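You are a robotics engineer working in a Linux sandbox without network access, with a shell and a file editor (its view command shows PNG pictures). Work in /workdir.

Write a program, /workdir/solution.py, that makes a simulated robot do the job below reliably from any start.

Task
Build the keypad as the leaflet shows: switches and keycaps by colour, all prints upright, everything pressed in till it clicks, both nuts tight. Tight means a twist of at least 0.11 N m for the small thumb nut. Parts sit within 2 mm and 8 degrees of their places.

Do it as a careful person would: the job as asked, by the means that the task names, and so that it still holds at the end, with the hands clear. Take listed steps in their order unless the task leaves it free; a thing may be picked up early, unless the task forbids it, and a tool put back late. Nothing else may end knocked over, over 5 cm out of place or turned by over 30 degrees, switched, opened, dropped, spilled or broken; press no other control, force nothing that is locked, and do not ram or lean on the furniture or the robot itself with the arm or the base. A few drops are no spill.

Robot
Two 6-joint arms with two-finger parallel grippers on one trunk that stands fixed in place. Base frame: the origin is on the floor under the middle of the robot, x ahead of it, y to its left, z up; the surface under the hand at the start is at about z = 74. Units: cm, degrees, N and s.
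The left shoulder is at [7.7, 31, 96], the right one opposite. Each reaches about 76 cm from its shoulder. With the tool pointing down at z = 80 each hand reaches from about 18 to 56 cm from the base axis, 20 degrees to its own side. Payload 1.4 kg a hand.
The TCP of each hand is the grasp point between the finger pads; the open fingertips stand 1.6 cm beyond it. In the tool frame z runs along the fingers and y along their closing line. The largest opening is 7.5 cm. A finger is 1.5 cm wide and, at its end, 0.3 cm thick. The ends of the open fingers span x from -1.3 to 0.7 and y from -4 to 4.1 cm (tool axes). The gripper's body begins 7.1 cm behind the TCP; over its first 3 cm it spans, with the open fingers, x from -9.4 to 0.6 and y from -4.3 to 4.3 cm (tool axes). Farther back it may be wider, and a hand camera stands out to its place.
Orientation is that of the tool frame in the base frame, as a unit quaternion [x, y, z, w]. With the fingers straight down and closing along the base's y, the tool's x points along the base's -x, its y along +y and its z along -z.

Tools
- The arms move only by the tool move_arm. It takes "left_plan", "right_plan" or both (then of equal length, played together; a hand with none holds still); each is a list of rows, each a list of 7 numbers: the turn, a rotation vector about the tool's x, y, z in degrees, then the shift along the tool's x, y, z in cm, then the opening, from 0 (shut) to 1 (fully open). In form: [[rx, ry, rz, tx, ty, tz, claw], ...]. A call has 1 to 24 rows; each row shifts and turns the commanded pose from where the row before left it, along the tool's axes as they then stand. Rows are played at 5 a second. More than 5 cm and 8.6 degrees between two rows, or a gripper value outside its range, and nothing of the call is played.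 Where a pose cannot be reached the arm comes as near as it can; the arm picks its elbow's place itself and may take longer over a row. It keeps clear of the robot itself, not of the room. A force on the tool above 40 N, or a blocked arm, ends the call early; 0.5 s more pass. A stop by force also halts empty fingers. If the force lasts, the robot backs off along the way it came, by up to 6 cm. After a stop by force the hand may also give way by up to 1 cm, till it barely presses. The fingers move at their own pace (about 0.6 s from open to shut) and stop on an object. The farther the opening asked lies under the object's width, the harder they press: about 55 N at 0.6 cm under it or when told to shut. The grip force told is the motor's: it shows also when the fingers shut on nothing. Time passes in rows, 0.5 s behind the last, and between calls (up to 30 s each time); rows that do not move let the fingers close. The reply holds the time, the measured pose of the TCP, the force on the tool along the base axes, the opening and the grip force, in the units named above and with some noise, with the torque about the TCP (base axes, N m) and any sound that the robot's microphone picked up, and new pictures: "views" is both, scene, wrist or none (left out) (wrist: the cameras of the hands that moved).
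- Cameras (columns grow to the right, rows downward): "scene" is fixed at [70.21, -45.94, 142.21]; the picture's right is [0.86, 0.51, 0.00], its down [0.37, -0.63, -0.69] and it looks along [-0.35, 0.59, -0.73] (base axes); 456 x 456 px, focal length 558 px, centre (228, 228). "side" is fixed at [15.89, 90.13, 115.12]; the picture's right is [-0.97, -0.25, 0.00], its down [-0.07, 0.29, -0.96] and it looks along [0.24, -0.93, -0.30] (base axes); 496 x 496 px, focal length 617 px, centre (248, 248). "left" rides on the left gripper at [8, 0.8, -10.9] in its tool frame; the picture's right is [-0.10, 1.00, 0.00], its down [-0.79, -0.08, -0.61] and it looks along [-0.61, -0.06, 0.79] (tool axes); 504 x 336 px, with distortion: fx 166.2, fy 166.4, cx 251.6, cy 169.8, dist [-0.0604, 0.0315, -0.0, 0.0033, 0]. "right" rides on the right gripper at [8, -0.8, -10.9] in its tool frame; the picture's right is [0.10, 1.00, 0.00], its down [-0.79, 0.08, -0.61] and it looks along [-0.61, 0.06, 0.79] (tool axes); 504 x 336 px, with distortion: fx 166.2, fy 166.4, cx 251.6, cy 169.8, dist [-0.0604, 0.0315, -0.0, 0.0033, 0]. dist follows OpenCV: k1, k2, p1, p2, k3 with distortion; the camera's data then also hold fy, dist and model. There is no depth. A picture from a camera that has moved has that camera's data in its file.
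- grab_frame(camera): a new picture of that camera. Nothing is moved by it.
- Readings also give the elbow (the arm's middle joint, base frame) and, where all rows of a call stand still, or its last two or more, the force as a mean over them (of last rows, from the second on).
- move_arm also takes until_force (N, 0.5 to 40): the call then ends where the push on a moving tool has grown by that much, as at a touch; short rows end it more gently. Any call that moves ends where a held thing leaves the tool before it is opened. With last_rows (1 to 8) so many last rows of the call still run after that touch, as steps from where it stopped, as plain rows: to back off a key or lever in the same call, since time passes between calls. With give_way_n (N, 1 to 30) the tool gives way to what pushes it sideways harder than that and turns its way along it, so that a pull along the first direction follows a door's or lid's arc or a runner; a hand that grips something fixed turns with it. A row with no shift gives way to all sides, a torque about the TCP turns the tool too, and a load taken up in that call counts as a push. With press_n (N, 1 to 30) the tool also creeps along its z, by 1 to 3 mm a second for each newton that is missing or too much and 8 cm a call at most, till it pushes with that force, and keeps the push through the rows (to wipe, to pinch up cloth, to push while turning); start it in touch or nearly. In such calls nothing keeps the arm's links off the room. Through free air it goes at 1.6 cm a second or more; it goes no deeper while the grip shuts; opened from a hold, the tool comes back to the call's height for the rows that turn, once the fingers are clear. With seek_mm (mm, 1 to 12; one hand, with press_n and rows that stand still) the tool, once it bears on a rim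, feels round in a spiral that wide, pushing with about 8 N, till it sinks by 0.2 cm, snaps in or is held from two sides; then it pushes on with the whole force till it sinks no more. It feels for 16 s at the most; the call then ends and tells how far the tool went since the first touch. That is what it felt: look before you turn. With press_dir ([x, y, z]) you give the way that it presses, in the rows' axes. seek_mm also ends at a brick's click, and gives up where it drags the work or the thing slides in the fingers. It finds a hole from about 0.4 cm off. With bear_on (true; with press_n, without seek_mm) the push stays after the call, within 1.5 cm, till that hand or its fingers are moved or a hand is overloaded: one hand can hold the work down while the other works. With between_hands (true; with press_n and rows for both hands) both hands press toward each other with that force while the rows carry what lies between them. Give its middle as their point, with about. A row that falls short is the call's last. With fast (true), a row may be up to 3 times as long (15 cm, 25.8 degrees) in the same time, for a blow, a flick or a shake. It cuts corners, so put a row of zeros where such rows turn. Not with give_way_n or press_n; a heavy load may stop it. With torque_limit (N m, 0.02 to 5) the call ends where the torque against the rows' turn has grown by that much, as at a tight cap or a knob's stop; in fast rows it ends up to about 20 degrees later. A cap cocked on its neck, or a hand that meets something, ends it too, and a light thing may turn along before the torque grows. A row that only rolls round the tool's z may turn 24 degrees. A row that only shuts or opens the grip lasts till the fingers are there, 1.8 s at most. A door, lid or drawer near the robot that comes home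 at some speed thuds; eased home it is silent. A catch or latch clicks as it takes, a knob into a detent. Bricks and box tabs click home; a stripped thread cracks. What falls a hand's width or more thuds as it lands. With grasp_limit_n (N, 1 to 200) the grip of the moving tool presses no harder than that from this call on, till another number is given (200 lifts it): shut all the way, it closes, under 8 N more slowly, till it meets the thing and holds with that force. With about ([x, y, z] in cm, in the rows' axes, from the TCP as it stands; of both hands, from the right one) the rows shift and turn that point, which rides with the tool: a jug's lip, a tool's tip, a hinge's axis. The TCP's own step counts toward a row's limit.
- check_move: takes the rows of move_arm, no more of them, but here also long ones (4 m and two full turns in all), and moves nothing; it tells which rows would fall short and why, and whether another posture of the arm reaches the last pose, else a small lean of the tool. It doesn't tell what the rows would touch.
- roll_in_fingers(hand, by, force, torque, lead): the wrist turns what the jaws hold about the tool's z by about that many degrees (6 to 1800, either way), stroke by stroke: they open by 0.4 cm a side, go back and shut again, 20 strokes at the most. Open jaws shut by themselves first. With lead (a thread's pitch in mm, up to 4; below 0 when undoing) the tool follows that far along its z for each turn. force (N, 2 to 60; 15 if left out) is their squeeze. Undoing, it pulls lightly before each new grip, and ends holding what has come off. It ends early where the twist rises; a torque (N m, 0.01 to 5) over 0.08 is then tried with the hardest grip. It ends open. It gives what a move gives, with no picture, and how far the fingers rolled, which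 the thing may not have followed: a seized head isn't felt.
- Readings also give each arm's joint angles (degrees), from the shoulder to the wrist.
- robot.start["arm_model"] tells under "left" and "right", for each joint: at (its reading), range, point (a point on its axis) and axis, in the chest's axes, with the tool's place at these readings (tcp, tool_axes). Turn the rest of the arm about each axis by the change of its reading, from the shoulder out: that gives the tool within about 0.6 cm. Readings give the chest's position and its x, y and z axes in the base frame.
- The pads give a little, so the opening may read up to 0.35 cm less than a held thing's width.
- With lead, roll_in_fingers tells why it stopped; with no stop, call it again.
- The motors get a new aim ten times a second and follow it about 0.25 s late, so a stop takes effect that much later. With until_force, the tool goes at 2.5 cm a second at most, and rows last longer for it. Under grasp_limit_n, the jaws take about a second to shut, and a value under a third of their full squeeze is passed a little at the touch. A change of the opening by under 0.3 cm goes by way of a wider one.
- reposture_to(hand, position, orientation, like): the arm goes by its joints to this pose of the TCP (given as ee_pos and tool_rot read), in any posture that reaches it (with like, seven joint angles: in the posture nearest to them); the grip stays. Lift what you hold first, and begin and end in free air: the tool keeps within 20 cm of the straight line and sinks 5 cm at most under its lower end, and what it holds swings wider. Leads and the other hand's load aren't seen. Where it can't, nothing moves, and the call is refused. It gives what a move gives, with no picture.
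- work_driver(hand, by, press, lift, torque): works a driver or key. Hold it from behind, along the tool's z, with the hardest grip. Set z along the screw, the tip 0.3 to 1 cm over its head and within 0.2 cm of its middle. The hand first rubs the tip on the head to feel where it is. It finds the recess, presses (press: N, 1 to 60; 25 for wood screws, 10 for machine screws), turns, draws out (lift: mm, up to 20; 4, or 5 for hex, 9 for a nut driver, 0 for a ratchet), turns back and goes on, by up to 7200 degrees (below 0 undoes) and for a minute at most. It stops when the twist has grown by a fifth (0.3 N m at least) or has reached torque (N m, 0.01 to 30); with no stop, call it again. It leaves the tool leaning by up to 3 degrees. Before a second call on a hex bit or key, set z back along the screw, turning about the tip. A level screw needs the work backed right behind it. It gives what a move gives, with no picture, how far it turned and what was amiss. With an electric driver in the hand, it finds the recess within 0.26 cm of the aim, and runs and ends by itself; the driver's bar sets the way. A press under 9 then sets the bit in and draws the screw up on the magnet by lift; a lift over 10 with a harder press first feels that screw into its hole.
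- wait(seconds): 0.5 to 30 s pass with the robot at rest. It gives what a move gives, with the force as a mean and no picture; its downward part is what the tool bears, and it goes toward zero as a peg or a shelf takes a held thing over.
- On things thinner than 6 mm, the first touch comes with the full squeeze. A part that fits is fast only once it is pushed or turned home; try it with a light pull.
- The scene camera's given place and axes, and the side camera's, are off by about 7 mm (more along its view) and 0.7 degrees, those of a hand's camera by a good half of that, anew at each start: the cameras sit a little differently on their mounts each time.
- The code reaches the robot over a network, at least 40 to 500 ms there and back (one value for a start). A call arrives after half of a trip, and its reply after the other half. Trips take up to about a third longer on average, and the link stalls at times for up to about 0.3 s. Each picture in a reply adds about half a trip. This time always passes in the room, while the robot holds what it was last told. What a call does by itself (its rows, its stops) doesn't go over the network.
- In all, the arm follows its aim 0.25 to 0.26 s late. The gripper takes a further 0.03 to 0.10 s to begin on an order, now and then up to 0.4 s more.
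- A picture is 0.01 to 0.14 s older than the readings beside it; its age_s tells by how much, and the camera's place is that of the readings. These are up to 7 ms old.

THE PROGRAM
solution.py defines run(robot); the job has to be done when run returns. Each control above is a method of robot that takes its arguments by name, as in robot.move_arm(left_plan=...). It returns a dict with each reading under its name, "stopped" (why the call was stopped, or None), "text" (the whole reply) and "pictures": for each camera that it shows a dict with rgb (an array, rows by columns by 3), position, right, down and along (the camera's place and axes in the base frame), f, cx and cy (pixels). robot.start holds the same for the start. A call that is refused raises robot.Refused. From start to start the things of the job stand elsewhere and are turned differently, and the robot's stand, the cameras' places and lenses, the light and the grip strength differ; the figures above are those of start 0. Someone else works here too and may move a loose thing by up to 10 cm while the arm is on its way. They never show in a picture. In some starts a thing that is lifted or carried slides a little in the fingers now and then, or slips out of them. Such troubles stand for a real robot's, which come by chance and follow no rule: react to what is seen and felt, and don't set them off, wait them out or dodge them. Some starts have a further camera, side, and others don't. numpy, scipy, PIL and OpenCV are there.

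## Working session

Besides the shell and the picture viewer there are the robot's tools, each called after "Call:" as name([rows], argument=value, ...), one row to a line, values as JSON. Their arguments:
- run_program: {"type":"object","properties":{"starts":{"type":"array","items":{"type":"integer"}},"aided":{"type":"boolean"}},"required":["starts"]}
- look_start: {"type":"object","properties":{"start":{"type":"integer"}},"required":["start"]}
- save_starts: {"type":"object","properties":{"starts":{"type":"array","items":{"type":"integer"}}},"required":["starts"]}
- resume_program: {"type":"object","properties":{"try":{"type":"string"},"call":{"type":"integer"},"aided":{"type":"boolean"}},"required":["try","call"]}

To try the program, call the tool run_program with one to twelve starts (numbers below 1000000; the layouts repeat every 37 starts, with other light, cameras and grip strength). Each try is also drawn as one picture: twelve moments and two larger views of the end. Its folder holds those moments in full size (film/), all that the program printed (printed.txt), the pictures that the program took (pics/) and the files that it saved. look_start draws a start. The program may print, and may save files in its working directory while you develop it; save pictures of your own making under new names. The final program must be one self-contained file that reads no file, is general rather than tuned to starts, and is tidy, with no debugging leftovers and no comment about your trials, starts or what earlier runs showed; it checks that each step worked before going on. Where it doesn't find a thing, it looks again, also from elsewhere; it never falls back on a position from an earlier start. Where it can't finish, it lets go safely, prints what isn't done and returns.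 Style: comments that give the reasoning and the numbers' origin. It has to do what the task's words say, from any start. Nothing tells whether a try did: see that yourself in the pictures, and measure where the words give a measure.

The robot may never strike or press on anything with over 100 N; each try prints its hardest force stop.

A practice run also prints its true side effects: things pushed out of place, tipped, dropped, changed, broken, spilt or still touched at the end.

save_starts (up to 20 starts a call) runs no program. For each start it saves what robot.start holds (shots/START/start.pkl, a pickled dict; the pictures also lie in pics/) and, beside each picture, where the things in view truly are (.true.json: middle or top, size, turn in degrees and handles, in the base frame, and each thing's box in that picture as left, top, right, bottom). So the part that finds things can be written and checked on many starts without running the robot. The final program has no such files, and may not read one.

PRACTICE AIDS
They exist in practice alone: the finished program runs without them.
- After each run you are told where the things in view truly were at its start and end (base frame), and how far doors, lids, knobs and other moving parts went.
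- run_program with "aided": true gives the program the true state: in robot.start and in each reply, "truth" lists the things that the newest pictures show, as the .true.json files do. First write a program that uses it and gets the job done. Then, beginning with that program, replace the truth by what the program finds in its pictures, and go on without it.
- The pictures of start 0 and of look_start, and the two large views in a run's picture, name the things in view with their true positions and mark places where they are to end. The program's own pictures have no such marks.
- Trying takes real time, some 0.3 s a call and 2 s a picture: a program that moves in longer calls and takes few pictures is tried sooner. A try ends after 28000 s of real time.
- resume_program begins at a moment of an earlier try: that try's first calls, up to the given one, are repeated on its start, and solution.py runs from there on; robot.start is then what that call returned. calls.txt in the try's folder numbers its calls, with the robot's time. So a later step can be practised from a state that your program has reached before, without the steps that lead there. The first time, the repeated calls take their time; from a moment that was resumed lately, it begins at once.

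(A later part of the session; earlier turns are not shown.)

View /workdir/v/a.png

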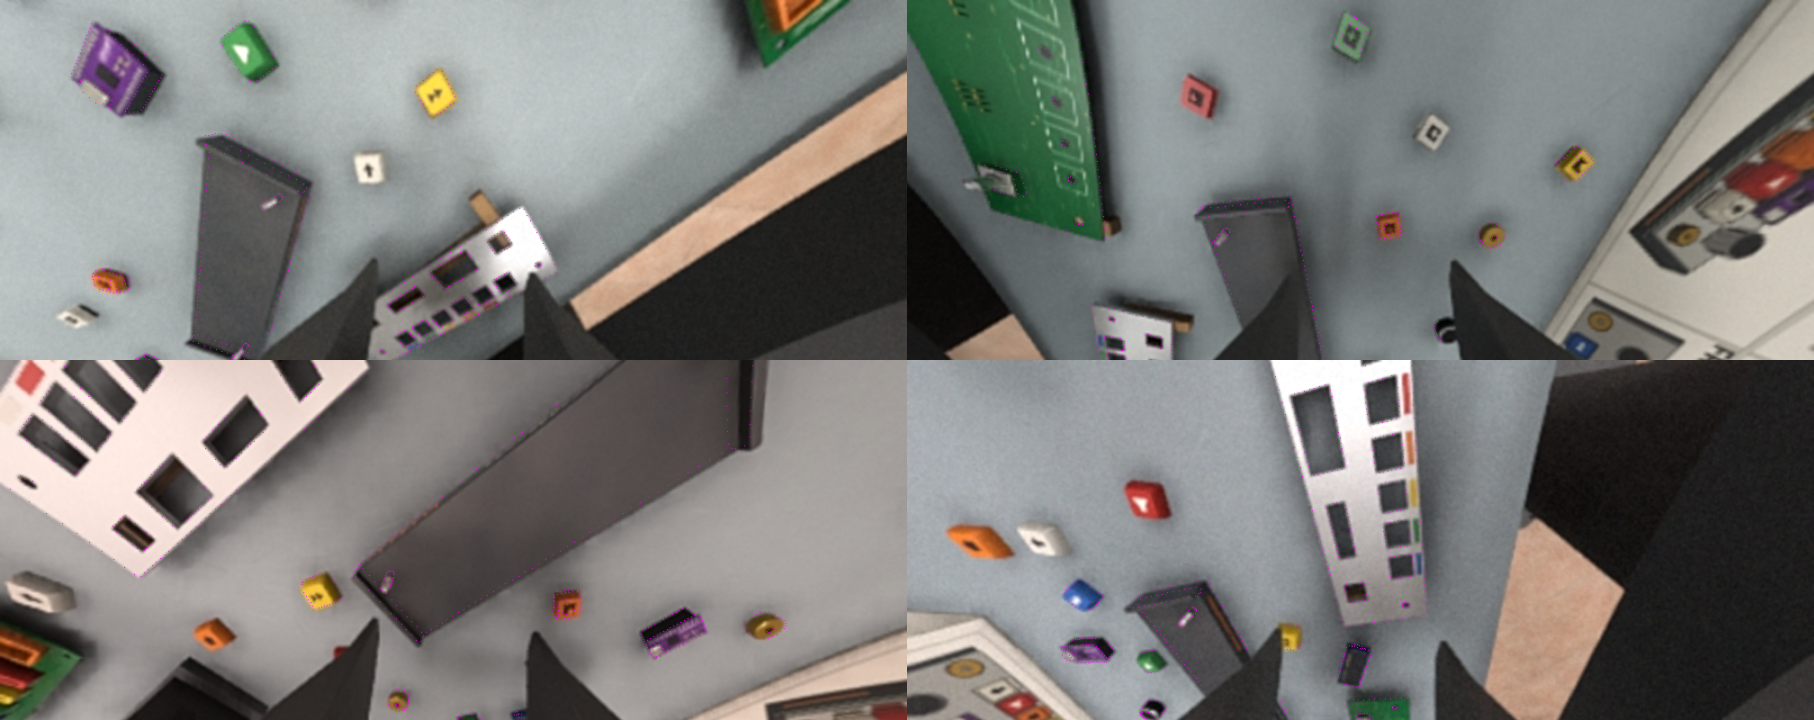

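```bash
cd /workdir; ls; ls src exp tools v runs; wc -l src/* exp/* tools/*
```

```text
exp
pics
runs
shots
solution.py
src
start0
tools
v
exp:
base.py
e1.py
e2.py
e3.py
kin.py

runs:
004_start15
005_start0
006_start0
006_start15
006_start29
006_start8
007_start0

src:
a_geom.py
b_shapes.py
c_parts.py
d_shot.py

tools:
ba0.py
ba1.py
c1.py
c2.py
c3.py
c4.py
c5.py
c6.py
c7.py
c8.py
c9.py
common.py
fing.py
mont.py
t1.py
tab.py

v:
a.png
b.png
c.png
mount.pkl
poses.pkl
poses2.pkl
tex_board.png
tex_plate.png
   86 src/a_geom.py
   88 src/b_shapes.py
   38 src/c_parts.py
  133 src/d_shot.py
   50 exp/base.py
   19 exp/e1.py
   28 exp/e2.py
   28 exp/e3.py
   23 exp/kin.py
   12 tools/ba0.py
   15 tools/ba1.py
   19 tools/c1.py
   10 tools/c2.py
   16 tools/c3.py
   48 tools/c4.py
   22 tools/c5.py
   13 tools/c6.py
    8 tools/c7.py
   21 tools/c8.py
   12 tools/c9.py
   56 tools/common.py
   43 tools/fing.py
   22 tools/mont.py
    6 tools/t1.py
   16 tools/tab.py
  832 total
```

```bash
cd /workdir; cat src/a_geom.py src/b_shapes.py src/c_parts.py src/d_shot.py
```

```text
import re

import cv2
import numpy as np
from scipy import ndimage
from scipy.spatial.transform import Rotation

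TABLE = 74.0            # height of the table top, from the task
UP = np.array([0.0, 0.0, 1.0])


# ---------------------------------------------------------------- poses

def turn(vector):
    """Rotation matrix of a rotation vector (radians)."""
    return cv2.Rodrigues(np.asarray(vector, float))[0]


def turn_vector(R):
    return Rotation.from_matrix(R).as_rotvec()


def about_x(degrees):
    return turn([np.radians(degrees), 0, 0])


def about_y(degrees):
    return turn([0, np.radians(degrees), 0])


def about_z(degrees):
    return turn([0, 0, np.radians(degrees)])


def wrap(degrees, period=360.0):
    return (degrees + period / 2) % period - period / 2


def norm(v):
    return float(np.linalg.norm(v))


def unit(v):
    return v / np.linalg.norm(v, axis=-1, keepdims=True)


class Pose:
    """A rigid motion: `a * b` chains two, `a(points)` moves points."""

    def __init__(self, p=(0, 0, 0), R=np.eye(3)):
        self.p, self.R = np.array(p, float), np.array(R, float)

    def __mul__(self, other):
        return Pose(self(other.p), self.R @ other.R)

    def __call__(self, points):
        return np.asarray(points, float) @ self.R.T + self.p

    def inv(self):
        return Pose(-self.p @ self.R, self.R.T)

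    def moved(self, shift):
        return Pose(self.p + shift, self.R)

    def raised(self, height):
        return self.moved(height * UP)

    def nudged(self, step):
        """Turned about its own origin by step[:3], then shifted by step[3:] (outer axes)."""
        return Pose(self.p + step[3:], turn(step[:3]) @ self.R)

    def minus(self, other):
        """The step that nudges `other` to this pose."""
        return np.r_[turn_vector(self.R @ other.R.T), self.p - other.p]

    @property
    def yaw(self):
        return float(np.degrees(np.arctan2(self.R[1, 0], self.R[0, 0])))

    @property
    def tilt(self):
        return float(np.degrees(np.arccos(np.clip(self.R[2, 2], -1, 1))))


def standing(x, y, yaw=0.0, z=TABLE):
    return Pose([x, y, z], about_z(yaw))


# ---------------------------------------------------------------- shapes

EDGE_STEP = 0.2         # cm between edge samples: two to three pixels in a near picture


def rectangle(x, y, z, w, h):
    return np.array([[x + i * w / 2, y + j * h / 2, z] for i, j in ((-1, -1), (1, -1), (1, 1), (-1, 1))])


def circle(x, y, z, r, n=20):
    a = np.arange(n) * 2 * np.pi / n
    return np.c_[x + r * np.cos(a), y + r * np.sin(a), np.full(n, z)]


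def edge_samples(a, b, normal1, normal2, outline_only):
    """Rows of (point, direction, the two faces' normals, flag) along one edge.
    Long edges keep clear of their corners, which blur rounds off."""
    length = norm(b - a)
    n = max(1, int(length / (EDGE_STEP * (2 if length > 5 else 1))) - 1)
    margin = min(0.5, EDGE_STEP / length)
    return [np.r_[a + s * (b - a), (b - a) / length, normal1, normal2, outline_only]
            for s in np.linspace(margin, 1 - margin, n + 2)[1:-1] if n == 1] or \
           [np.r_[a + s * (b - a), (b - a) / length, normal1, normal2, outline_only]
            for s in np.linspace(margin, 1 - margin, n)]


def solid(*rings, edges='outline'):
    """A convex body through level rings of corners, from the bottom up. edges: 'outline'
    (its silhouette shows), 'top' (the top's rim shows too) or 'none' (it only hides things)."""
    n = len(rings[0])
    sides = [unit(np.cross(np.roll(lo, -1, 0) - lo, hi - lo)) for lo, hi in zip(rings, rings[1:])]
    faces = [np.tile(-UP, (n, 1)), *sides, np.tile(UP, (n, 1))]
    normals = np.vstack([-UP, UP, *sides])
    offsets = np.sum(normals * np.vstack([rings[0][0], rings[-1][0], *rings[:-1]]), 1)
    samples = []
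    for k, ring in enumerate(rings if edges != 'none' else ()):
        last = k == len(rings) - 1
        for i in range(n):
            samples += edge_samples(ring[i], ring[(i + 1) % n], faces[k][i], faces[k + 1][i],
                                    not (last and edges == 'top'))
            if not last and norm(rings[k + 1][i] - ring[i]) > 2 * EDGE_STEP:
                samples += edge_samples(ring[i], rings[k + 1][i], sides[k][i - 1], sides[k][i], True)
    return Shape(samples, [(normals, offsets, np.vstack(rings))])


def mark(ring):
    """The border of a hole or a print on a level face."""
    return Shape([s for a, b in zip(ring, np.roll(ring, -1, 0)) for s in edge_samples(a, b, UP, UP, False)], [])


class Shape:
    """What a thing shows in a picture: samples along its edges, and convex bodies that hide them."""

    def __init__(self, samples, bodies):
        self.samples, self.bodies = np.array(samples, float).reshape(-1, 13), bodies

    def __add__(self, other):
        return Shape(np.vstack([self.samples, other.samples]), self.bodies + other.bodies)

    def at(self, pose):
        s = self.samples
        moved = np.c_[pose(s[:, :3]), (s[:, 3:12].reshape(-1, 3) @ pose.R.T).reshape(-1, 9), s[:, 12]]
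        return Shape(moved, [(n @ pose.R.T, d + n @ pose.R.T @ pose.p, pose(c)) for n, d, c in self.bodies])

    def hiding(self):
        return Shape([], self.bodies)

    def corners(self):
        return np.vstack([c for _, _, c in self.bodies])

    def hides(self, points, eye, skin=0.02):
        """Which lines from the points to the eye pass through a body (shrunk by skin)?"""
        hidden = np.zeros(len(points), bool)
        for normals, offsets, _ in self.bodies:
            room = offsets - skin - points @ normals.T
            pace = (eye - points) @ normals.T
            at = room / np.where(abs(pace) < 1e-9, 1e-9, pace)
            hidden |= np.where(pace < 0, at, 0).max(1, initial=0) < np.where(pace >= 0, at, 1).min(1, initial=1)
        return hidden

    def seen_from(self, eye):
        s = self.samples
        to_eye = eye - s[:, :3]
        front1, front2 = np.sum(to_eye * s[:, 6:9], 1) > 0, np.sum(to_eye * s[:, 9:12], 1) > 0
        s = s[(front1 != front2) | (front1 & (s[:, 12] == 0))]
        return s[~self.hides(s[:, :3], eye)]


# ---------------------------------------------------------------- the keypad's parts
LENGTH, WIDTH = 16.8, 5.6
KEYS = [(1.905 * (i - 2.5), -1.5) for i in range(6)]
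STUDS = [(-7.4, -1.5), (7.4, -1.5)]
SHAFTS = [(-6.0, 1.5), (6.0, 1.5)]
def make(kind, v):
    R, C = rectangle, circle
    def join(l): return sum(l[1:], l[0])
    if kind == 'plate':
        t = 0.5
        return join([solid(R(0,0,0,LENGTH,WIDTH), R(0,0,t,LENGTH,WIDTH), edges='none'), mark(R(0,0,t,LENGTH+v[9],WIDTH+v[9])),
            *[mark(R(x,y,t,v[0],v[0])) for x,y in KEYS], *[mark(R(x,y,t,v[1],v[1])) for x,y in SHAFTS],
            *[mark(C(x,y,t,v[2],8)) for x,y in STUDS], mark(R(v[3],1.5,t,v[4],v[5])), mark(R(v[6],1.5,t,v[7],v[8]))])
    if kind == 'board':
        t = v[0]
        return join([solid(R(0,0,0,v[5],v[6]), R(0,0,t,v[5],v[6])), *[mark(C(x,y,t,v[1],8)) for x,y in STUDS], *[mark(C(x,y,t,v[2],8)) for x,y in KEYS],
            *[solid(R(x,y,t,v[3],v[3]), R(x,y,v[4],v[3],v[3]), edges='top') + solid(C(x,y,v[4],0.3,8), C(x,y,2.1,0.3,8), edges='none') for x,y in SHAFTS]])
    if kind == 'base':
        return join([solid(R(0,0,v[0],v[1],v[2]), R(0,0,v[3],v[1],v[2])),
            *[solid(R(s*v[4],0,v[3],v[5],v[6]), R(s*v[4],0,v[7],v[5],v[6])) for s in (-1,1)],
            *[solid(C(x,y,v[3]+0.2,v[8],12), C(x,y,v[9],v[8],12)) for x,y in STUDS]])
    if kind == 'cap':
        return solid(R(0,0,0,v[0],v[0]), R(0,0,v[1],v[2],v[2]), R(0,0,v[3],v[4],v[4]))
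    if kind == 'switch':
        return solid(R(0,0,0,v[0],v[0]), R(0,0,v[1],1.38,1.38)) + solid(R(0,0,v[1],v[2],v[2]), R(0,0,v[3],v[4],v[4]), edges='top') + mark(R(0,0,v[3],v[5],v[5])) + solid(R(0,0,v[3],.4,.4), R(0,0,1.5,.4,.4), edges='none')
    if kind == 'nut':
        return solid(C(0,0,v[3],v[0]), C(0,0,v[1],v[0])) + mark(C(0,0,v[4],v[2],8))
    if kind == 'knob':
        return solid(C(0,0,0,v[0]), C(0,0,v[1],v[2])) + mark(C(0,0,v[3],v[4]))
    if kind == 'display':
        return solid(R(0,0,0,v[0],v[1]), R(0,0,v[2],v[0],v[1])) + solid(R(0,0,v[2],v[3],v[4]), R(0,0,v[5],v[3],v[4]))
    if kind == 'controller':
        return solid(R(0,0,0,v[0],v[1]), R(0,0,v[2],v[0],v[1])) + solid(R(v[10],0,v[2],v[3],v[4]), R(v[10],0,v[5],v[3],v[4])) + solid(R(v[6],0,v[5],v[7],v[8]), R(v[6],0,v[9],v[7],v[8]), edges='top')
DIMS = dict(plate=[1.4,1.3,0.22,-2.2,3.05,1.04,2.3,3.1,1.8,0], board=[0.16,0.22,0.2,1.2,0.65,16.8,5.6], base=[0.1,17.8,5.6,1.2,8.72,0.35,5.6,1.8,0.2,3.2],
    cap=[1.78,0.8,1.6,1.1,1.35], switch=[1.3,0.5,1.56,1.15,1.3,0.7], nut=[0.78,1.05,0.2,0.05,1.1], knob=[0.98,1.35,0.95,1.5,0.8],
    display=[3.0,1.0,0.9,4.0,1.9,1.2], controller=[3.0,1.6,1.1,3.35,1.8,1.22,1.35,0.7,0.85,1.55,0])


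# ---------------------------------------------------------------- pictures

# Silhouette of a finger as its hand's camera sees it: (x, distance from the pad's face, z)
# in tool axes, down the front edge, round the tip and up the back edge. Measured in pictures.
FINGER = np.array([(0.70, 2.09, -4.30), (0.70, 1.13, -2.01), (0.68, 0.74, -1.03), (0.68, 0.49, 0.45),
                   (0.70, 0.26, 1.60), (0.70, 0.01, 1.60), (-0.41, 0.0, 1.60), (-1.88, 0.03, 0.04),
                   (-3.94, 0.18, -2.25)])
FINGER_ROOT = np.array([(-4.5, 0.0, -4.0), (0.7, 0.0, -6.5), (0.7, 2.6, -6.5), (0.7, 2.3, -4.6)])
PALM = np.array([(0.7, -4.6, -4.8), (0.7, 4.6, -4.8), (0.7, 4.9, -8.0), (0.0, 4.0, -13.5),
                 (0.0, -4.0, -13.5), (0.7, -4.9, -8.0)])
TIP = 1.6               # the fingertips stand so far beyond the TCP, from the task


def finger(outline, opening, side):
    return (outline + [0, opening / 2, 0]) * [1, side, 1]


def sample(image, pixels):
    """Interpolated image values at an array of pixel places with two axes before the last."""
    pixels = pixels.astype(np.float32)
    return cv2.remap(image, pixels[..., 0], pixels[..., 1], cv2.INTER_CUBIC, borderMode=cv2.BORDER_REPLICATE)


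class Shot:
    """A picture of a hand's camera. `pose` is the best known place of the camera in the room."""

    def __init__(self, picture, mount, opening):
        self.rgb = picture['rgb'].astype(np.float32)
        self.focal = np.array([picture['f'], picture['fy']])
        self.centre = np.array([picture['cx'], picture['cy']])
        self.lens = np.array(picture['dist'], float)
        self.opening = opening
        self.pose = Pose()
        self.set_mount(mount)

    def set_mount(self, mount):
        """Note where the camera rides on the tool, and which pixels the gripper leaves clear."""
        self.mount = mount
        clear = np.zeros(self.rgb.shape[:2], np.uint8)
        clear[2:-2, 2:-2] = 1
        outline = np.vstack([FINGER, FINGER_ROOT])
        for corners in (finger(outline, self.opening, -1), finger(outline, self.opening, 1), PALM):
            pixels = self.pixels(mount.inv()(corners))
            cv2.fillPoly(clear, [np.round(pixels * 16).astype(np.int32)], 0, shift=4)
        self.clearance = cv2.distanceTransform(clear, cv2.DIST_L2, 3)

    def pixels(self, points):
        """Pixels of points given in camera axes (OpenCV's lens model)."""
        k1, k2, p1, p2, k3 = self.lens
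        x, y = np.moveaxis(points[..., :2] / np.maximum(points[..., 2:], 0.5), -1, 0)
        r = x * x + y * y
        gain = 1 + r * (k1 + r * (k2 + r * k3))
        bent = np.stack([x * gain + 2 * p1 * x * y + p2 * (r + 2 * x * x),
                         y * gain + p1 * (r + 2 * y * y) + 2 * p2 * x * y], -1)
        return np.clip(bent * self.focal + self.centre, -2e3, 2e3)

    def project(self, points):
        return self.pixels(self.pose.inv()(points))

    def rays(self, pixels):
        camera = np.array([[self.focal[0], 0, self.centre[0]], [0, self.focal[1], self.centre[1]], [0, 0, 1]])
        flat = cv2.undistortPoints(np.array(pixels, float).reshape(-1, 1, 2), camera, self.lens)[:, 0]
        return unit(np.c_[flat, np.ones(len(flat))]) @ self.pose.R.T

    def on_level(self, pixels, z):
        rays = self.rays(pixels)
        return self.pose.p + rays * (z - self.pose.p[2]) / np.minimum(rays[:, 2:], -0.05)

    def clear(self, pixels, margin=1.5):
        """Which pixels lie in the picture and off the gripper?"""
        rows, columns = self.clearance.shape
        u = np.clip(np.round(pixels[..., 0]), 0, columns - 1).astype(int)
        v = np.clip(np.round(pixels[..., 1]), 0, rows - 1).astype(int)
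        return self.clearance[v, u] > margin

    def edges_near(self, pixels, normals, reach):
        """How far along each normal the strongest near edge lies (pixels), and its step in colour."""
        along = np.arange(-reach - 1, reach + 1.01, 0.5)
        profile = sample(self.rgb, pixels[:, None] + along[:, None] * normals[:, None])
        slope = np.linalg.norm(profile[:, 2:] - profile[:, :-2], axis=2)
        left, middle, right = slope[:, :-2], slope[:, 1:-1], slope[:, 2:]
        along = along[2:-2]
        peaks = np.where((middle >= left) & (middle > right), middle, 0)
        best = np.arange(len(pixels)), np.argmax(peaks * np.exp(-0.7 * (along / reach) ** 2), 1)
        bend = np.minimum(left[best] - 2 * middle[best] + right[best], -1e-6)
        return along[best[1]] + 0.25 * np.clip((left[best] - right[best]) / bend, -1, 1), peaks[best]


class Fit:
    """A shape's pose, refined until its edges lie on a picture's edges.

    spread: the prior's standard deviations about the guess (three turns in radians, three
    shifts in cm, room axes). info: what the picture alone tells of those six numbers.
    share: the part of the edges in clear view that were found. count: how many that is."""

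    MIN_STEP = 9.0      # grey levels per pixel; the grain stays below it
    EDGE_SD = 0.45      # pixels; more than one sample's scatter, as neighbours err alike

    def __init__(self, shot, shape, guess, spread, reach=3.0, behind=None):
        self.pose, self.info, self.share, self.count, self.in_view = guess, np.zeros((6, 6)), 0.0, 0, 0.0
        prior = np.diag(np.asarray(spread, float) ** -2)
        reaches = [r for r in (12, 9, 9, 6, 6, 4.5, 4.5, 3, 3, 2, 2, 1.5, 1.5) if r <= reach]
        for k, r in enumerate(reaches):
            if k % 3 == 0:
                samples = shape.seen_from(self.pose.inv()(shot.pose.p))
                whole = len(samples)
                if behind is not None:
                    samples = samples[~behind.hides(self.pose(samples[:, :3]), shot.pose.p, -0.12)]
            points = self.pose(samples[:, :3])
            pixels = shot.project(points)
            clear = shot.clear(pixels, 1.0 + 0.5 * r)
            if clear.sum() < 5:
                self.share, self.count = 0.0, 0
                return
            points, pixels = points[clear], pixels[clear]
            tangent = shot.project(points + 0.01 * samples[clear, 3:6] @ self.pose.R.T) - pixels
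            normals = unit(tangent[:, ::-1] * [1, -1] + 1e-12)
            offset, strength = shot.edges_near(pixels, normals, r)
            rate = np.stack([np.sum((shot.project(points + 0.01 * e) - pixels) * normals, 1) * 100
                             for e in np.eye(3)], 1)
            J = np.c_[np.cross(points - self.pose.p, rate), rate]
            found = strength > self.MIN_STEP
            pull, step = prior @ guess.minus(self.pose), np.zeros(6)
            for width in (0.6, 0.3, 0.2, 0.2):
                weight = found * np.minimum(1, strength / 30) / (1 + ((offset - J @ step) / (width * r)) ** 2)
                self.info = (J.T * weight) @ J / self.EDGE_SD ** 2
                step = np.linalg.solve(self.info + prior, (J.T * weight) @ offset / self.EDGE_SD ** 2 + pull)
            self.pose = self.pose.nudged(step)
        self.count = int(np.sum(found & (abs(offset - J @ step) < 0.6)))
        self.share, self.in_view = self.count / len(found), len(found) / whole
        self.last = (pixels, normals, offset - J @ step, weight, J, samples[clear])
```

```bash
cd /workdir; cat exp/base.py exp/kin.py; cat tools/ba0.py tools/common.py tools/mont.py
```

```text
import numpy as np, pickle, time, os, cv2
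from scipy.spatial.transform import Rotation as Rot
np.set_printoptions(precision=2, suppress=True, linewidth=160)
DOWN = np.array([[-1.,0,0],[0,1,0],[0,0,-1]])
def rod(v): return cv2.Rodrigues(np.asarray(v,float))[0]
def unrod(R): return Rot.from_matrix(R).as_rotvec()
def Rz(d): return rod([0,0,np.radians(d)])
def Ry(d): return rod([0,np.radians(d),0])
def Rx(d): return rod([np.radians(d),0,0])
LOG=[]; TXT=[]
def say(*a):
    open('log.txt','a').write(' '.join(str(x) for x in a)+'\n')
class Arm:
    def __init__(s, robot, name):
        st=robot.start; s.K=Kin(st['arm_model'][name],np.array(st['chest position'])); s.sg=1 if name=='left' else -1
        s.r=robot; s.n=name; s.take(robot.start); s.sync(); s.claw=min(1,s.w/7.5)
    def sync(s): s.cp=s.p.copy(); s.cR=s.R.copy()
    def take(s, rep):
        s.rep=rep
        s.p=np.array(rep[s.n+'_ee_pos'],float); s.R=Rot.from_quat(rep[s.n+'_tool_rot']).as_matrix()
        s.q=np.array(rep[s.n+'_joint angles'])[s.K.k]; s.F=np.array(rep[s.n+'_wrist_force']); s.w=rep[s.n+'_grip_width']
    def az(s,p): return np.degrees(np.arctan2(p[1]-30*s.sg,p[0]-6))
    def solve(s,p,R):
        az=s.az(p); yaw=np.degrees(np.arctan2(-R[0,1],R[1,1])); roll=(yaw-az+180)%360-180
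        q,r=s.K.ik(np.array(p,float),R,[-s.sg*az,35,85,55,90,np.clip(-s.sg*roll*-1 if s.sg>0 else -roll,-115,115)])
        return q if r<0.02 else None
    def rows(s, p, R, claw, step=4.5, ang=8.3):
        q1=s.solve(p,R); q0=s.K.ik(s.cp,s.cR,s.q)[0]
        if q1 is None: raise RuntimeError(f'unreachable {p}')
        n=int(max(1,np.ceil(np.linalg.norm(p-s.cp)/step)))
        while True:
            Rs=[s.cR]+[s.K.fk(q0+(q1-q0)*i/n)[1] for i in range(1,n)]+[R]
            rv=[np.degrees(unrod(a.T@b)) for a,b in zip(Rs,Rs[1:])]
            if max(np.linalg.norm(v) for v in rv)<ang: break
            n+=1
        return [[float(x) for x in (*v,*(a.T@(p-s.cp)/n),claw)] for v,a in zip(rv,Rs)]
    def go(s, p, R=None, claw=None, views='none', step=4.5, hold=0, tag='', **kw):
        p=np.array(p,float); R=s.cR if R is None else R
        if claw is not None: s.claw=claw
        rows=s.rows(p,R,s.claw,step*(2 if kw.get('fast') else 1),20 if kw.get('fast') else 8.3)+[[0,0,0,0,0,0,s.claw]]*hold
        t=time.time()
        while rows:
            rep=s.r.move_arm(**{s.n+'_plan':rows[:24]}, views=views if len(rows)<=24 else 'none', **kw); rows=rows[24:]
        s.cp=p; s.cR=R; s.take(rep)
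        say(tag,s.n,'cmd',p,'err',s.p-p,'rot',np.degrees(unrod(s.R@R.T)),'F',s.F,'w',s.w,'q',s.q,rep['stopped'],'t',rep['time_s'],'real %.1f'%(time.time()-t))
        if rep['stopped'] or np.linalg.norm(s.p-p)>1.5: s.sync()
        LOG.append(dict(tag=tag,arm=s.n,cp=p,cR=R,rep=rep))
        return rep
def dump():
    pickle.dump(LOG,open('log.pkl','wb'))
class Kin:
    def __init__(s, m, chest):
        k=[0,1,3,4,5,6]; s.k=k
        s.q0=np.array(m['at'])[k]; s.rng=np.array(m['range'])[k]; s.pt=np.array(m['point'])[k]+chest
        s.ax=np.array(m['axis'])[k]; s.ax/=np.linalg.norm(s.ax,axis=1)[:,None]
        s.tcp=np.array(m['tcp'])+chest; s.R=Rot.from_matrix(np.array(m['tool_axes']).T).as_matrix()
    def fk(s,q):
        R=np.eye(3); t=np.zeros(3); A=[]; P=[]
        for i in range(6):
            A.append(R@s.ax[i]); P.append(R@s.pt[i]+t)
            Q=cv2.Rodrigues(s.ax[i]*np.radians(q[i]-s.q0[i]))[0]
            t=t+R@(s.pt[i]-Q@s.pt[i]); R=R@Q
        p=R@s.tcp+t; A=np.array(A); P=np.array(P)
        J=np.r_[np.cross(A,p-P).T,A.T]
        return p,R@s.R,J
    def ik(s,p,R,q=None):
        q=s.q0.copy() if q is None else np.array(q,float)
        for it in range(60):
            a,B,J=s.fk(q); e=np.r_[p-a,cv2.Rodrigues(R@B.T)[0].ravel()*20]; J=J*np.r_[1,1,1,20,20,20][:,None]
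            if np.linalg.norm(e)<0.005: break
            d=np.degrees(np.linalg.solve(J.T@J+1.0*np.eye(6),J.T@e)); d*=min(1,25/np.abs(d).max())
            q=np.clip(q+d,s.rng[:,0],s.rng[:,1])
        return q,np.linalg.norm(e)
exec(open('tools/common.py').read())
for f in('a_geom','b_shapes','c_parts','d_shot'): exec(open(f'src/{f}.py').read())
M={n:Pose(p,R) for n,(R,p) in pickle.load(open('v/mount.pkl','rb')).items()}
def kind_of(name):
    for k,w in(('base','base'),('board','board'),('plate','plate'),('nut','nut'),('knob','knob'),('display','display'),('controller','controller'),('switch','key switch'),('cap','keycap')):
        if w in name: return k
def draw(shot,items,sc=2):
    im=cv2.resize(shot.rgb[:,:,::-1].astype(np.uint8),None,fx=sc,fy=sc,interpolation=cv2.INTER_CUBIC)
    for sh,pose,*col in items:
        s=sh.seen_from(pose.inv()(shot.pose.p)); u=shot.project(pose(s[:,:3]))
        for a in u[shot.clear(u)]: cv2.circle(im,tuple(np.round((a+0.5)*sc-0.5).astype(int)),0 if sc<3 else 1,col[0] if col else(255,0,255),-1)
    return im
exec(open('/workdir/exp/base.py').read()); exec(open('/workdir/exp/kin.py').read())
import sys,glob,json
sys.path.insert(0,'/workdir/tools')
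from mont import mont
from scipy.optimize import least_squares
from scipy import ndimage as ndi
def projc(c,pic):
    x=c[:,0]/c[:,2]; y=c[:,1]/c[:,2]
    if 'dist' in pic:
        k1,k2,p1,p2,k3=pic['dist']; r=x*x+y*y; g=1+k1*r+k2*r*r
        x,y=x*g+2*p1*x*y+p2*(r+2*x*x),y*g+p1*(r+2*y*y)+2*p2*x*y
    return np.c_[pic['f']*x+pic['cx'],pic.get('fy',pic['f'])*y+pic['cy']]
def proj(P,pic,R,p): return projc((np.atleast_2d(P)-p)@R,pic)
def campose(pic): return Rot.from_matrix(np.c_[pic['right'],pic['down'],pic['along']]).as_matrix(),np.array(pic['position'])
def rod(v): return cv2.Rodrigues(np.asarray(v,float))[0]
def samp(im,u):
    u=np.asarray(u,np.float32); sh=u.shape[:-1]; v=u.reshape(-1,sh[-1],2) if len(sh)>1 else u[None]
    return cv2.remap(im,v[...,0],v[...,1],cv2.INTER_CUBIC,borderMode=cv2.BORDER_REPLICATE).reshape(*sh,-1)
def seg_points(segs,step=0.3,margin=0.15):
    P=[];D=[]
    for a,b in segs:
        a=np.array(a,float);b=np.array(b,float);l=np.linalg.norm(b-a);d=(b-a)/l
        n=max(1,int((l-2*margin)/step)+1)
        for s in (np.linspace(margin,l-margin,n) if n>1 else [l/2]): P.append(a+s*d);D.append(d)
    return np.array(P),np.array(D)
def rect(cx,cy,w,h,z):
    c=[(cx-w/2,cy-h/2,z),(cx+w/2,cy-h/2,z),(cx+w/2,cy+h/2,z),(cx-w/2,cy+h/2,z)]
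    return [(c[i],c[(i+1)%4]) for i in range(4)]
def edgefit(pic,P,D,R,t,ranges=(6,4,3,2,1.5,1.5),vis=None,free=None):
    im=pic['rgb'].astype(np.float32); H,W=im.shape[:2]
    for r in ranges:
        c=P@R.T+t; u=projc(c,pic); tg=projc(c+0.02*D@R.T,pic)-u; tg/=np.linalg.norm(tg,axis=1)[:,None]; n=np.c_[tg[:,1],-tg[:,0]]
        ok=(c[:,2]>2)&(u[:,0]>3)&(u[:,0]<W-4)&(u[:,1]>3)&(u[:,1]<H-4)&~((u[:,1]>138)&(abs(u[:,0]-252)<(u[:,1]-138)*1.0+55))
        if vis is not None: ok&=vis(R,t)
        if ok.sum()<20: return None
        s=np.arange(-r-1,r+1.01,0.5); pr=samp(im,u[:,None]+s[None,:,None]*n[:,None])
        g=np.linalg.norm(pr[:,2:]-pr[:,:-2],axis=2); s=s[1:-1]
        k=(g[:,1:-1]*np.exp(-0.5*(s[1:-1]/r)**2)).argmax(1)+1; i=np.arange(len(k))
        a,b,cc=g[i,k-1],g[i,k],g[i,k+1]; ok&=(b>8)&(b>=a)&(b>=cc)
        d=s[k]+0.25*(a-cc)/np.minimum(a-2*b+cc,-1e-6)
        J=np.zeros((len(P),6)); q=c-t
        for j in range(6):
            e=np.eye(3)[j%3]*1e-3; J[:,j]=((projc(c+(np.cross(e,q) if j<3 else e),pic)-u)*n).sum(1)/1e-3
        x=np.zeros(6)
        for it in range(5):
            w=ok/(1+((d-J@x)/(0.2*r))**2); x=np.linalg.solve((J.T*w)@J+np.eye(6)*0.1,(J.T*w)@d)
        R=rod(x[:3])@R; t=t+x[3:]
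    res=d-J@x
    return R,t,ok,res
def rough():
    out=[]; Ls={}
    for run,k,n,x in pickle.load(open('/workdir/v/poses.pkl','rb')):
        if run not in Ls: Ls[run]=pickle.load(open(f'/workdir/runs/{run}/log.pkl','rb'))
        L=Ls[run]; e=L[k]; pic=e['rep']['pictures'][n]; R,p=campose(pic); tcp=np.array(e['rep'][n+'_ee_pos'])
        Q=rod(np.radians(x[:3])); out.append((run,k,n,pic,Q@R,Q@(p-tcp)+tcp+x[3:],L[0]['rep']['truth']))
    return out
import sys, cv2, numpy as np
def mont(files, out, cols, scale=1.0, crop=None, interp=cv2.INTER_CUBIC):
    ims=[]
    for f in files:
        im=cv2.imread(f) if isinstance(f,str) else f
        if crop: im=im[crop[1]:crop[3],crop[0]:crop[2]]
        im=cv2.resize(im,None,fx=scale,fy=scale,interpolation=interp if scale>=1 else cv2.INTER_AREA)
        if isinstance(f,str):
            cv2.putText(im,'/'.join(f.split('/')[-3:]).replace('/pics',''),(3,12),0,0.4,(0,255,255),1)
        ims.append(im)
    h=max(i.shape[0] for i in ims); w=max(i.shape[1] for i in ims)
    rows=(len(ims)+cols-1)//cols
    M=np.zeros((rows*h,cols*w,3),np.uint8)
    for k,i in enumerate(ims):
        M[k//cols*h:k//cols*h+i.shape[0],k%cols*w:k%cols*w+i.shape[1]]=i
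    cv2.imwrite(out,M)
if __name__=='__main__':
    out=sys.argv[1]; cols=int(sys.argv[2]); sc=float(sys.argv[3]); a=sys.argv[4:]
    crop=None
    if a[0].startswith('crop='):
        crop=[int(x) for x in a[0][5:].split(',')]; a=a[1:]
    mont(a,out,cols,sc,crop)
```

```bash
cd /workdir; python tools/mont.py v/a.png 2 1.4 start0/pics/000_scene.png start0/pics/000_side.png; cat exp/e3.py; python -c "
import json;d=json.load(open('shots/0/pics/'+[f for f in __import__('os').listdir('shots/0/pics') if f.endswith('scene.true.json')][0]));print(type(d)); 
for t in (d if isinstance(d,list) else d['things']): print(t)"; ls runs/007_start0/pics | head -80 | tr '\n' ' '
```

```text
def run(robot):
    st=robot.start
    A={n:Arm(robot,n) for n in('left','right')}
    LOG.append(dict(tag='start',rep=st))
    T={}
    for t in st['truth']: T.setdefault(t['name'],[]).append(t)
    b=T['keypad base'][0]; pc=T['keypad circuit board'][0]
    def C(n,i=0): return np.array(T[n][i]['centre'])
    stud=lambda s:np.array(b['centre'])+Rz(b['yaw'])@[s*7.4,-1.5,0.3]
    enc=np.array(pc['centre'])+Rz(pc['yaw'])@[-6,1.5,0]
    A['left'].go([24,46,98],DOWN); A['right'].go([24,-46,98],DOWN)
    jobs={'right':[('cap',C('green keycap')),('ctl',C('purple controller module')),('dis',C('blue display module')),('nut',C('small thumb nut',1)),('knob',C('black knob',1)),('stud',stud(1))],
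          'left':[('sw',C('green key switch')),('sw',C('orange key switch')),('enc',enc)]}
    for n,sg in(('right',-1),('left',1)):
        a=A[n]; a.go([32,sg*15,92],DOWN)
        for tag,c in jobs[n]:
            for da,t in((0,0),(-45,38),(0,42),(50,38),(0,20)):
                az=a.az(c)+da; R=Rz(az)@Ry(-t)@DOWN
                z=79 if tag in('stud','enc') else 78
                cam=np.array([0,0,z])+R@[8,0,-10.9]; h=cam[2]-c[2]; out=Rz(az)@[1,0,0]
                p=np.r_[c[:2],z]-np.r_[cam[:2],0]-out*h*np.tan(np.radians(t+3))
                if a.solve(p,R) is None or p[0]>58 or p[1]<-19 or p[1]>24 or a.solve(p+[0,0,4],R) is None: continue
                a.go(p+[0,0,4],R,fast=True); a.go(p,R,views='wrist',tag=tag); LOG[-1]['c']=c
                a.go(p+[0,0,4],R)
        a.go([30,sg*20,94],DOWN)
        for c in(0,0.2,0.45,0.75,1): a.go(a.cp,claw=c,hold=3,views='wrist',tag='fing')
        a.go([24,sg*46,98],DOWN)
    dump()
<class 'dict'>
{'name': 'keypad base', 'centre': [35.6, 3.5, 75.7], 'size': [17.8, 5.6, 3.3], 'yaw': -77.0, 'tilt': 0, 'foot_top_z': [74.0, 77.3], 'box': [165, 191, 233, 284]}
{'name': 'keypad circuit board', 'centre': [23.5, 17.3, 76.2], 'size': [16.8, 5.6, 2.1], 'yaw': 78.0, 'tilt': 0, 'foot_top_z': [75.2, 77.3], 'box': [146, 136, 228, 193]}
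{'name': 'switch plate', 'centre': [23.2, -5.3, 75.4], 'size': [16.8, 5.6, 0.5], 'yaw': -102.0, 'tilt': 0, 'foot_top_z': [75.2, 75.7], 'box': [60, 213, 157, 281]}
{'name': 'small thumb nut', 'centre': [50.5, 12.2, 74.5], 'size': [1.6, 1.6, 1.1], 'yaw': -76.0, 'tilt': 0, 'foot_top_z': [74.0, 75.1], 'box': [301, 233, 311, 243]}
{'name': 'black knob', 'centre': [50.2, 3.3, 74.7], 'size': [2.0, 2.0, 1.5], 'yaw': -159.0, 'tilt': 0, 'foot_top_z': [74.0, 75.5], 'box': [273, 266, 286, 282]}
{'name': 'small thumb nut', 'centre': [47.2, -12.4, 74.5], 'size': [1.6, 1.6, 1.1], 'yaw': -85.0, 'tilt': 0, 'foot_top_z': [74.0, 75.1], 'box': [204, 335, 216, 347]}
{'name': 'black knob', 'centre': [53.5, -3.5, 74.7], 'size': [2.0, 2.0, 1.5], 'yaw': 149.0, 'tilt': 0, 'foot_top_z': [74.0, 75.5], 'box': [272, 306, 286, 322]}
{'name': 'blue display module', 'centre': [51.1, -17.5, 74.6], 'size': [4.0, 1.9, 1.3], 'yaw': -109.0, 'tilt': 0, 'foot_top_z': [74.0, 75.3], 'box': [198, 367, 230, 397]}
{'name': 'purple controller module', 'centre': [44.6, -3.9, 74.8], 'size': [3.4, 1.8, 1.6], 'yaw': 80.0, 'tilt': 0, 'foot_top_z': [74.0, 75.6], 'box': [214, 279, 237, 303]}
{'name': 'blue key switch', 'centre': [33.4, 24.7, 74.8], 'size': [1.6, 1.6, 1.5], 'yaw': -91.0, 'tilt': 0, 'foot_top_z': [74.0, 75.5], 'box': [246, 156, 257, 167]}
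{'name': 'blue keycap', 'centre': [48.8, -4.4, 74.5], 'size': [1.8, 1.8, 1.1], 'yaw': -114.0, 'tilt': 0, 'foot_top_z': [74.0, 75.1], 'box': [240, 298, 256, 314]}
{'name': 'green key switch', 'centre': [39.0, 21.1, 74.8], 'size': [1.6, 1.6, 1.5], 'yaw': 74.0, 'tilt': 0, 'foot_top_z': [74.0, 75.5], 'box': [263, 178, 275, 188]}
{'name': 'green keycap', 'centre': [40.4, -9.4, 74.5], 'size': [1.8, 1.8, 1.1], 'yaw': -111.0, 'tilt': 0, 'foot_top_z': [74.0, 75.1], 'box': [174, 299, 190, 315]}
{'name': 'yellow key switch', 'centre': [53.9, 17.5, 74.8], 'size': [1.6, 1.6, 1.5], 'yaw': -115.0, 'tilt': 0, 'foot_top_z': [74.0, 75.5], 'box': [331, 220, 344, 231]}
{'name': 'yellow keycap', 'centre': [32.1, -14.7, 74.5], 'size': [1.8, 1.8, 1.1], 'yaw': -105.0, 'tilt': 0, 'foot_top_z': [74.0, 75.1], 'box': [107, 301, 124, 317]}
{'name': 'orange key switch', 'centre': [43.0, 11.8, 74.8], 'size': [1.6, 1.6, 1.5], 'yaw': -71.0, 'tilt': 0, 'foot_top_z': [74.0, 75.5], 'box': [259, 218, 270, 228]}
000_left.json 000_left.png 000_right.json 000_right.png 000_scene.json 000_scene.png 000_side.json 000_side.png 006_right.json 006_right.png 010_right.json 010_right.png 013_right.json 013_right.png 017_right.json 017_right.png 021_right.json 021_right.png 025_right.json 025_right.png 028_right.json 028_right.png 032_right.json 032_right.png 036_right.json 036_right.png 040_right.json 040_right.png 043_right.json 043_right.png 047_right.json 047_right.png 051_right.json 051_right.png 055_right.json 055_right.png 058_right.json 058_right.png 062_right.json 062_right.png 066_right.json 066_right.png 070_right.json 070_right.png 073_right.json 073_right.png 077_right.json 077_right.png 081_right.json 081_right.png 085_right.json 085_right.png 088_right.json 088_right.png 090_right.json 090_right.png 091_right.json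 091_right.png 092_right.json 092_right.png 094_right.json 094_right.png 099_left.json 099_left.png 102_left.json 102_left.png 106_left.json 106_left.png 110_left.json 110_left.png 113_left.json 113_left.png 117_left.json 117_left.png 120_left.json 120_left.png 124_left.json 124_left.png 127_left.json 127_left.png 
```

View /workdir/v/a.png

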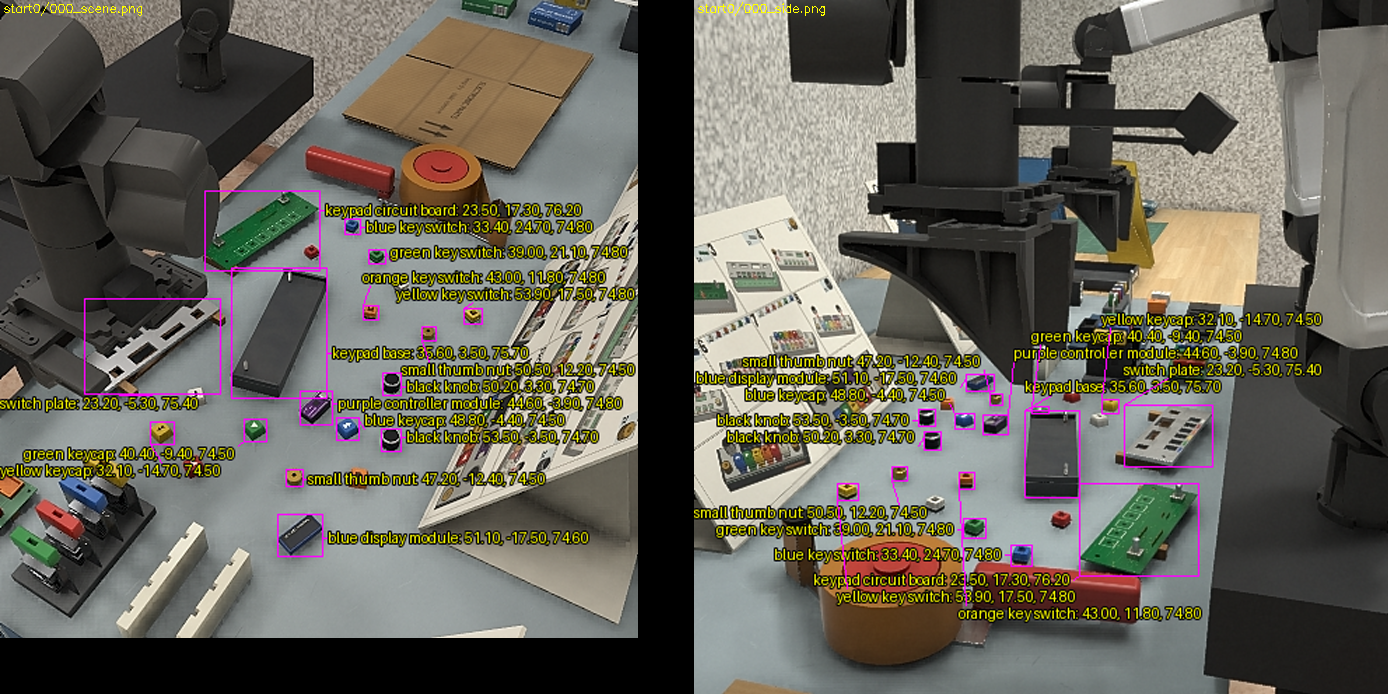

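```bash
cd /workdir/runs/007_start0/pics; python /workdir/tools/mont.py /workdir/v/a.png 3 1.0 006_right.png 021_right.png 036_right.png 055_right.png 081_right.png 088_right.png 099_left.png 113_left.png 127_left.png
```

```text
(no output)
```

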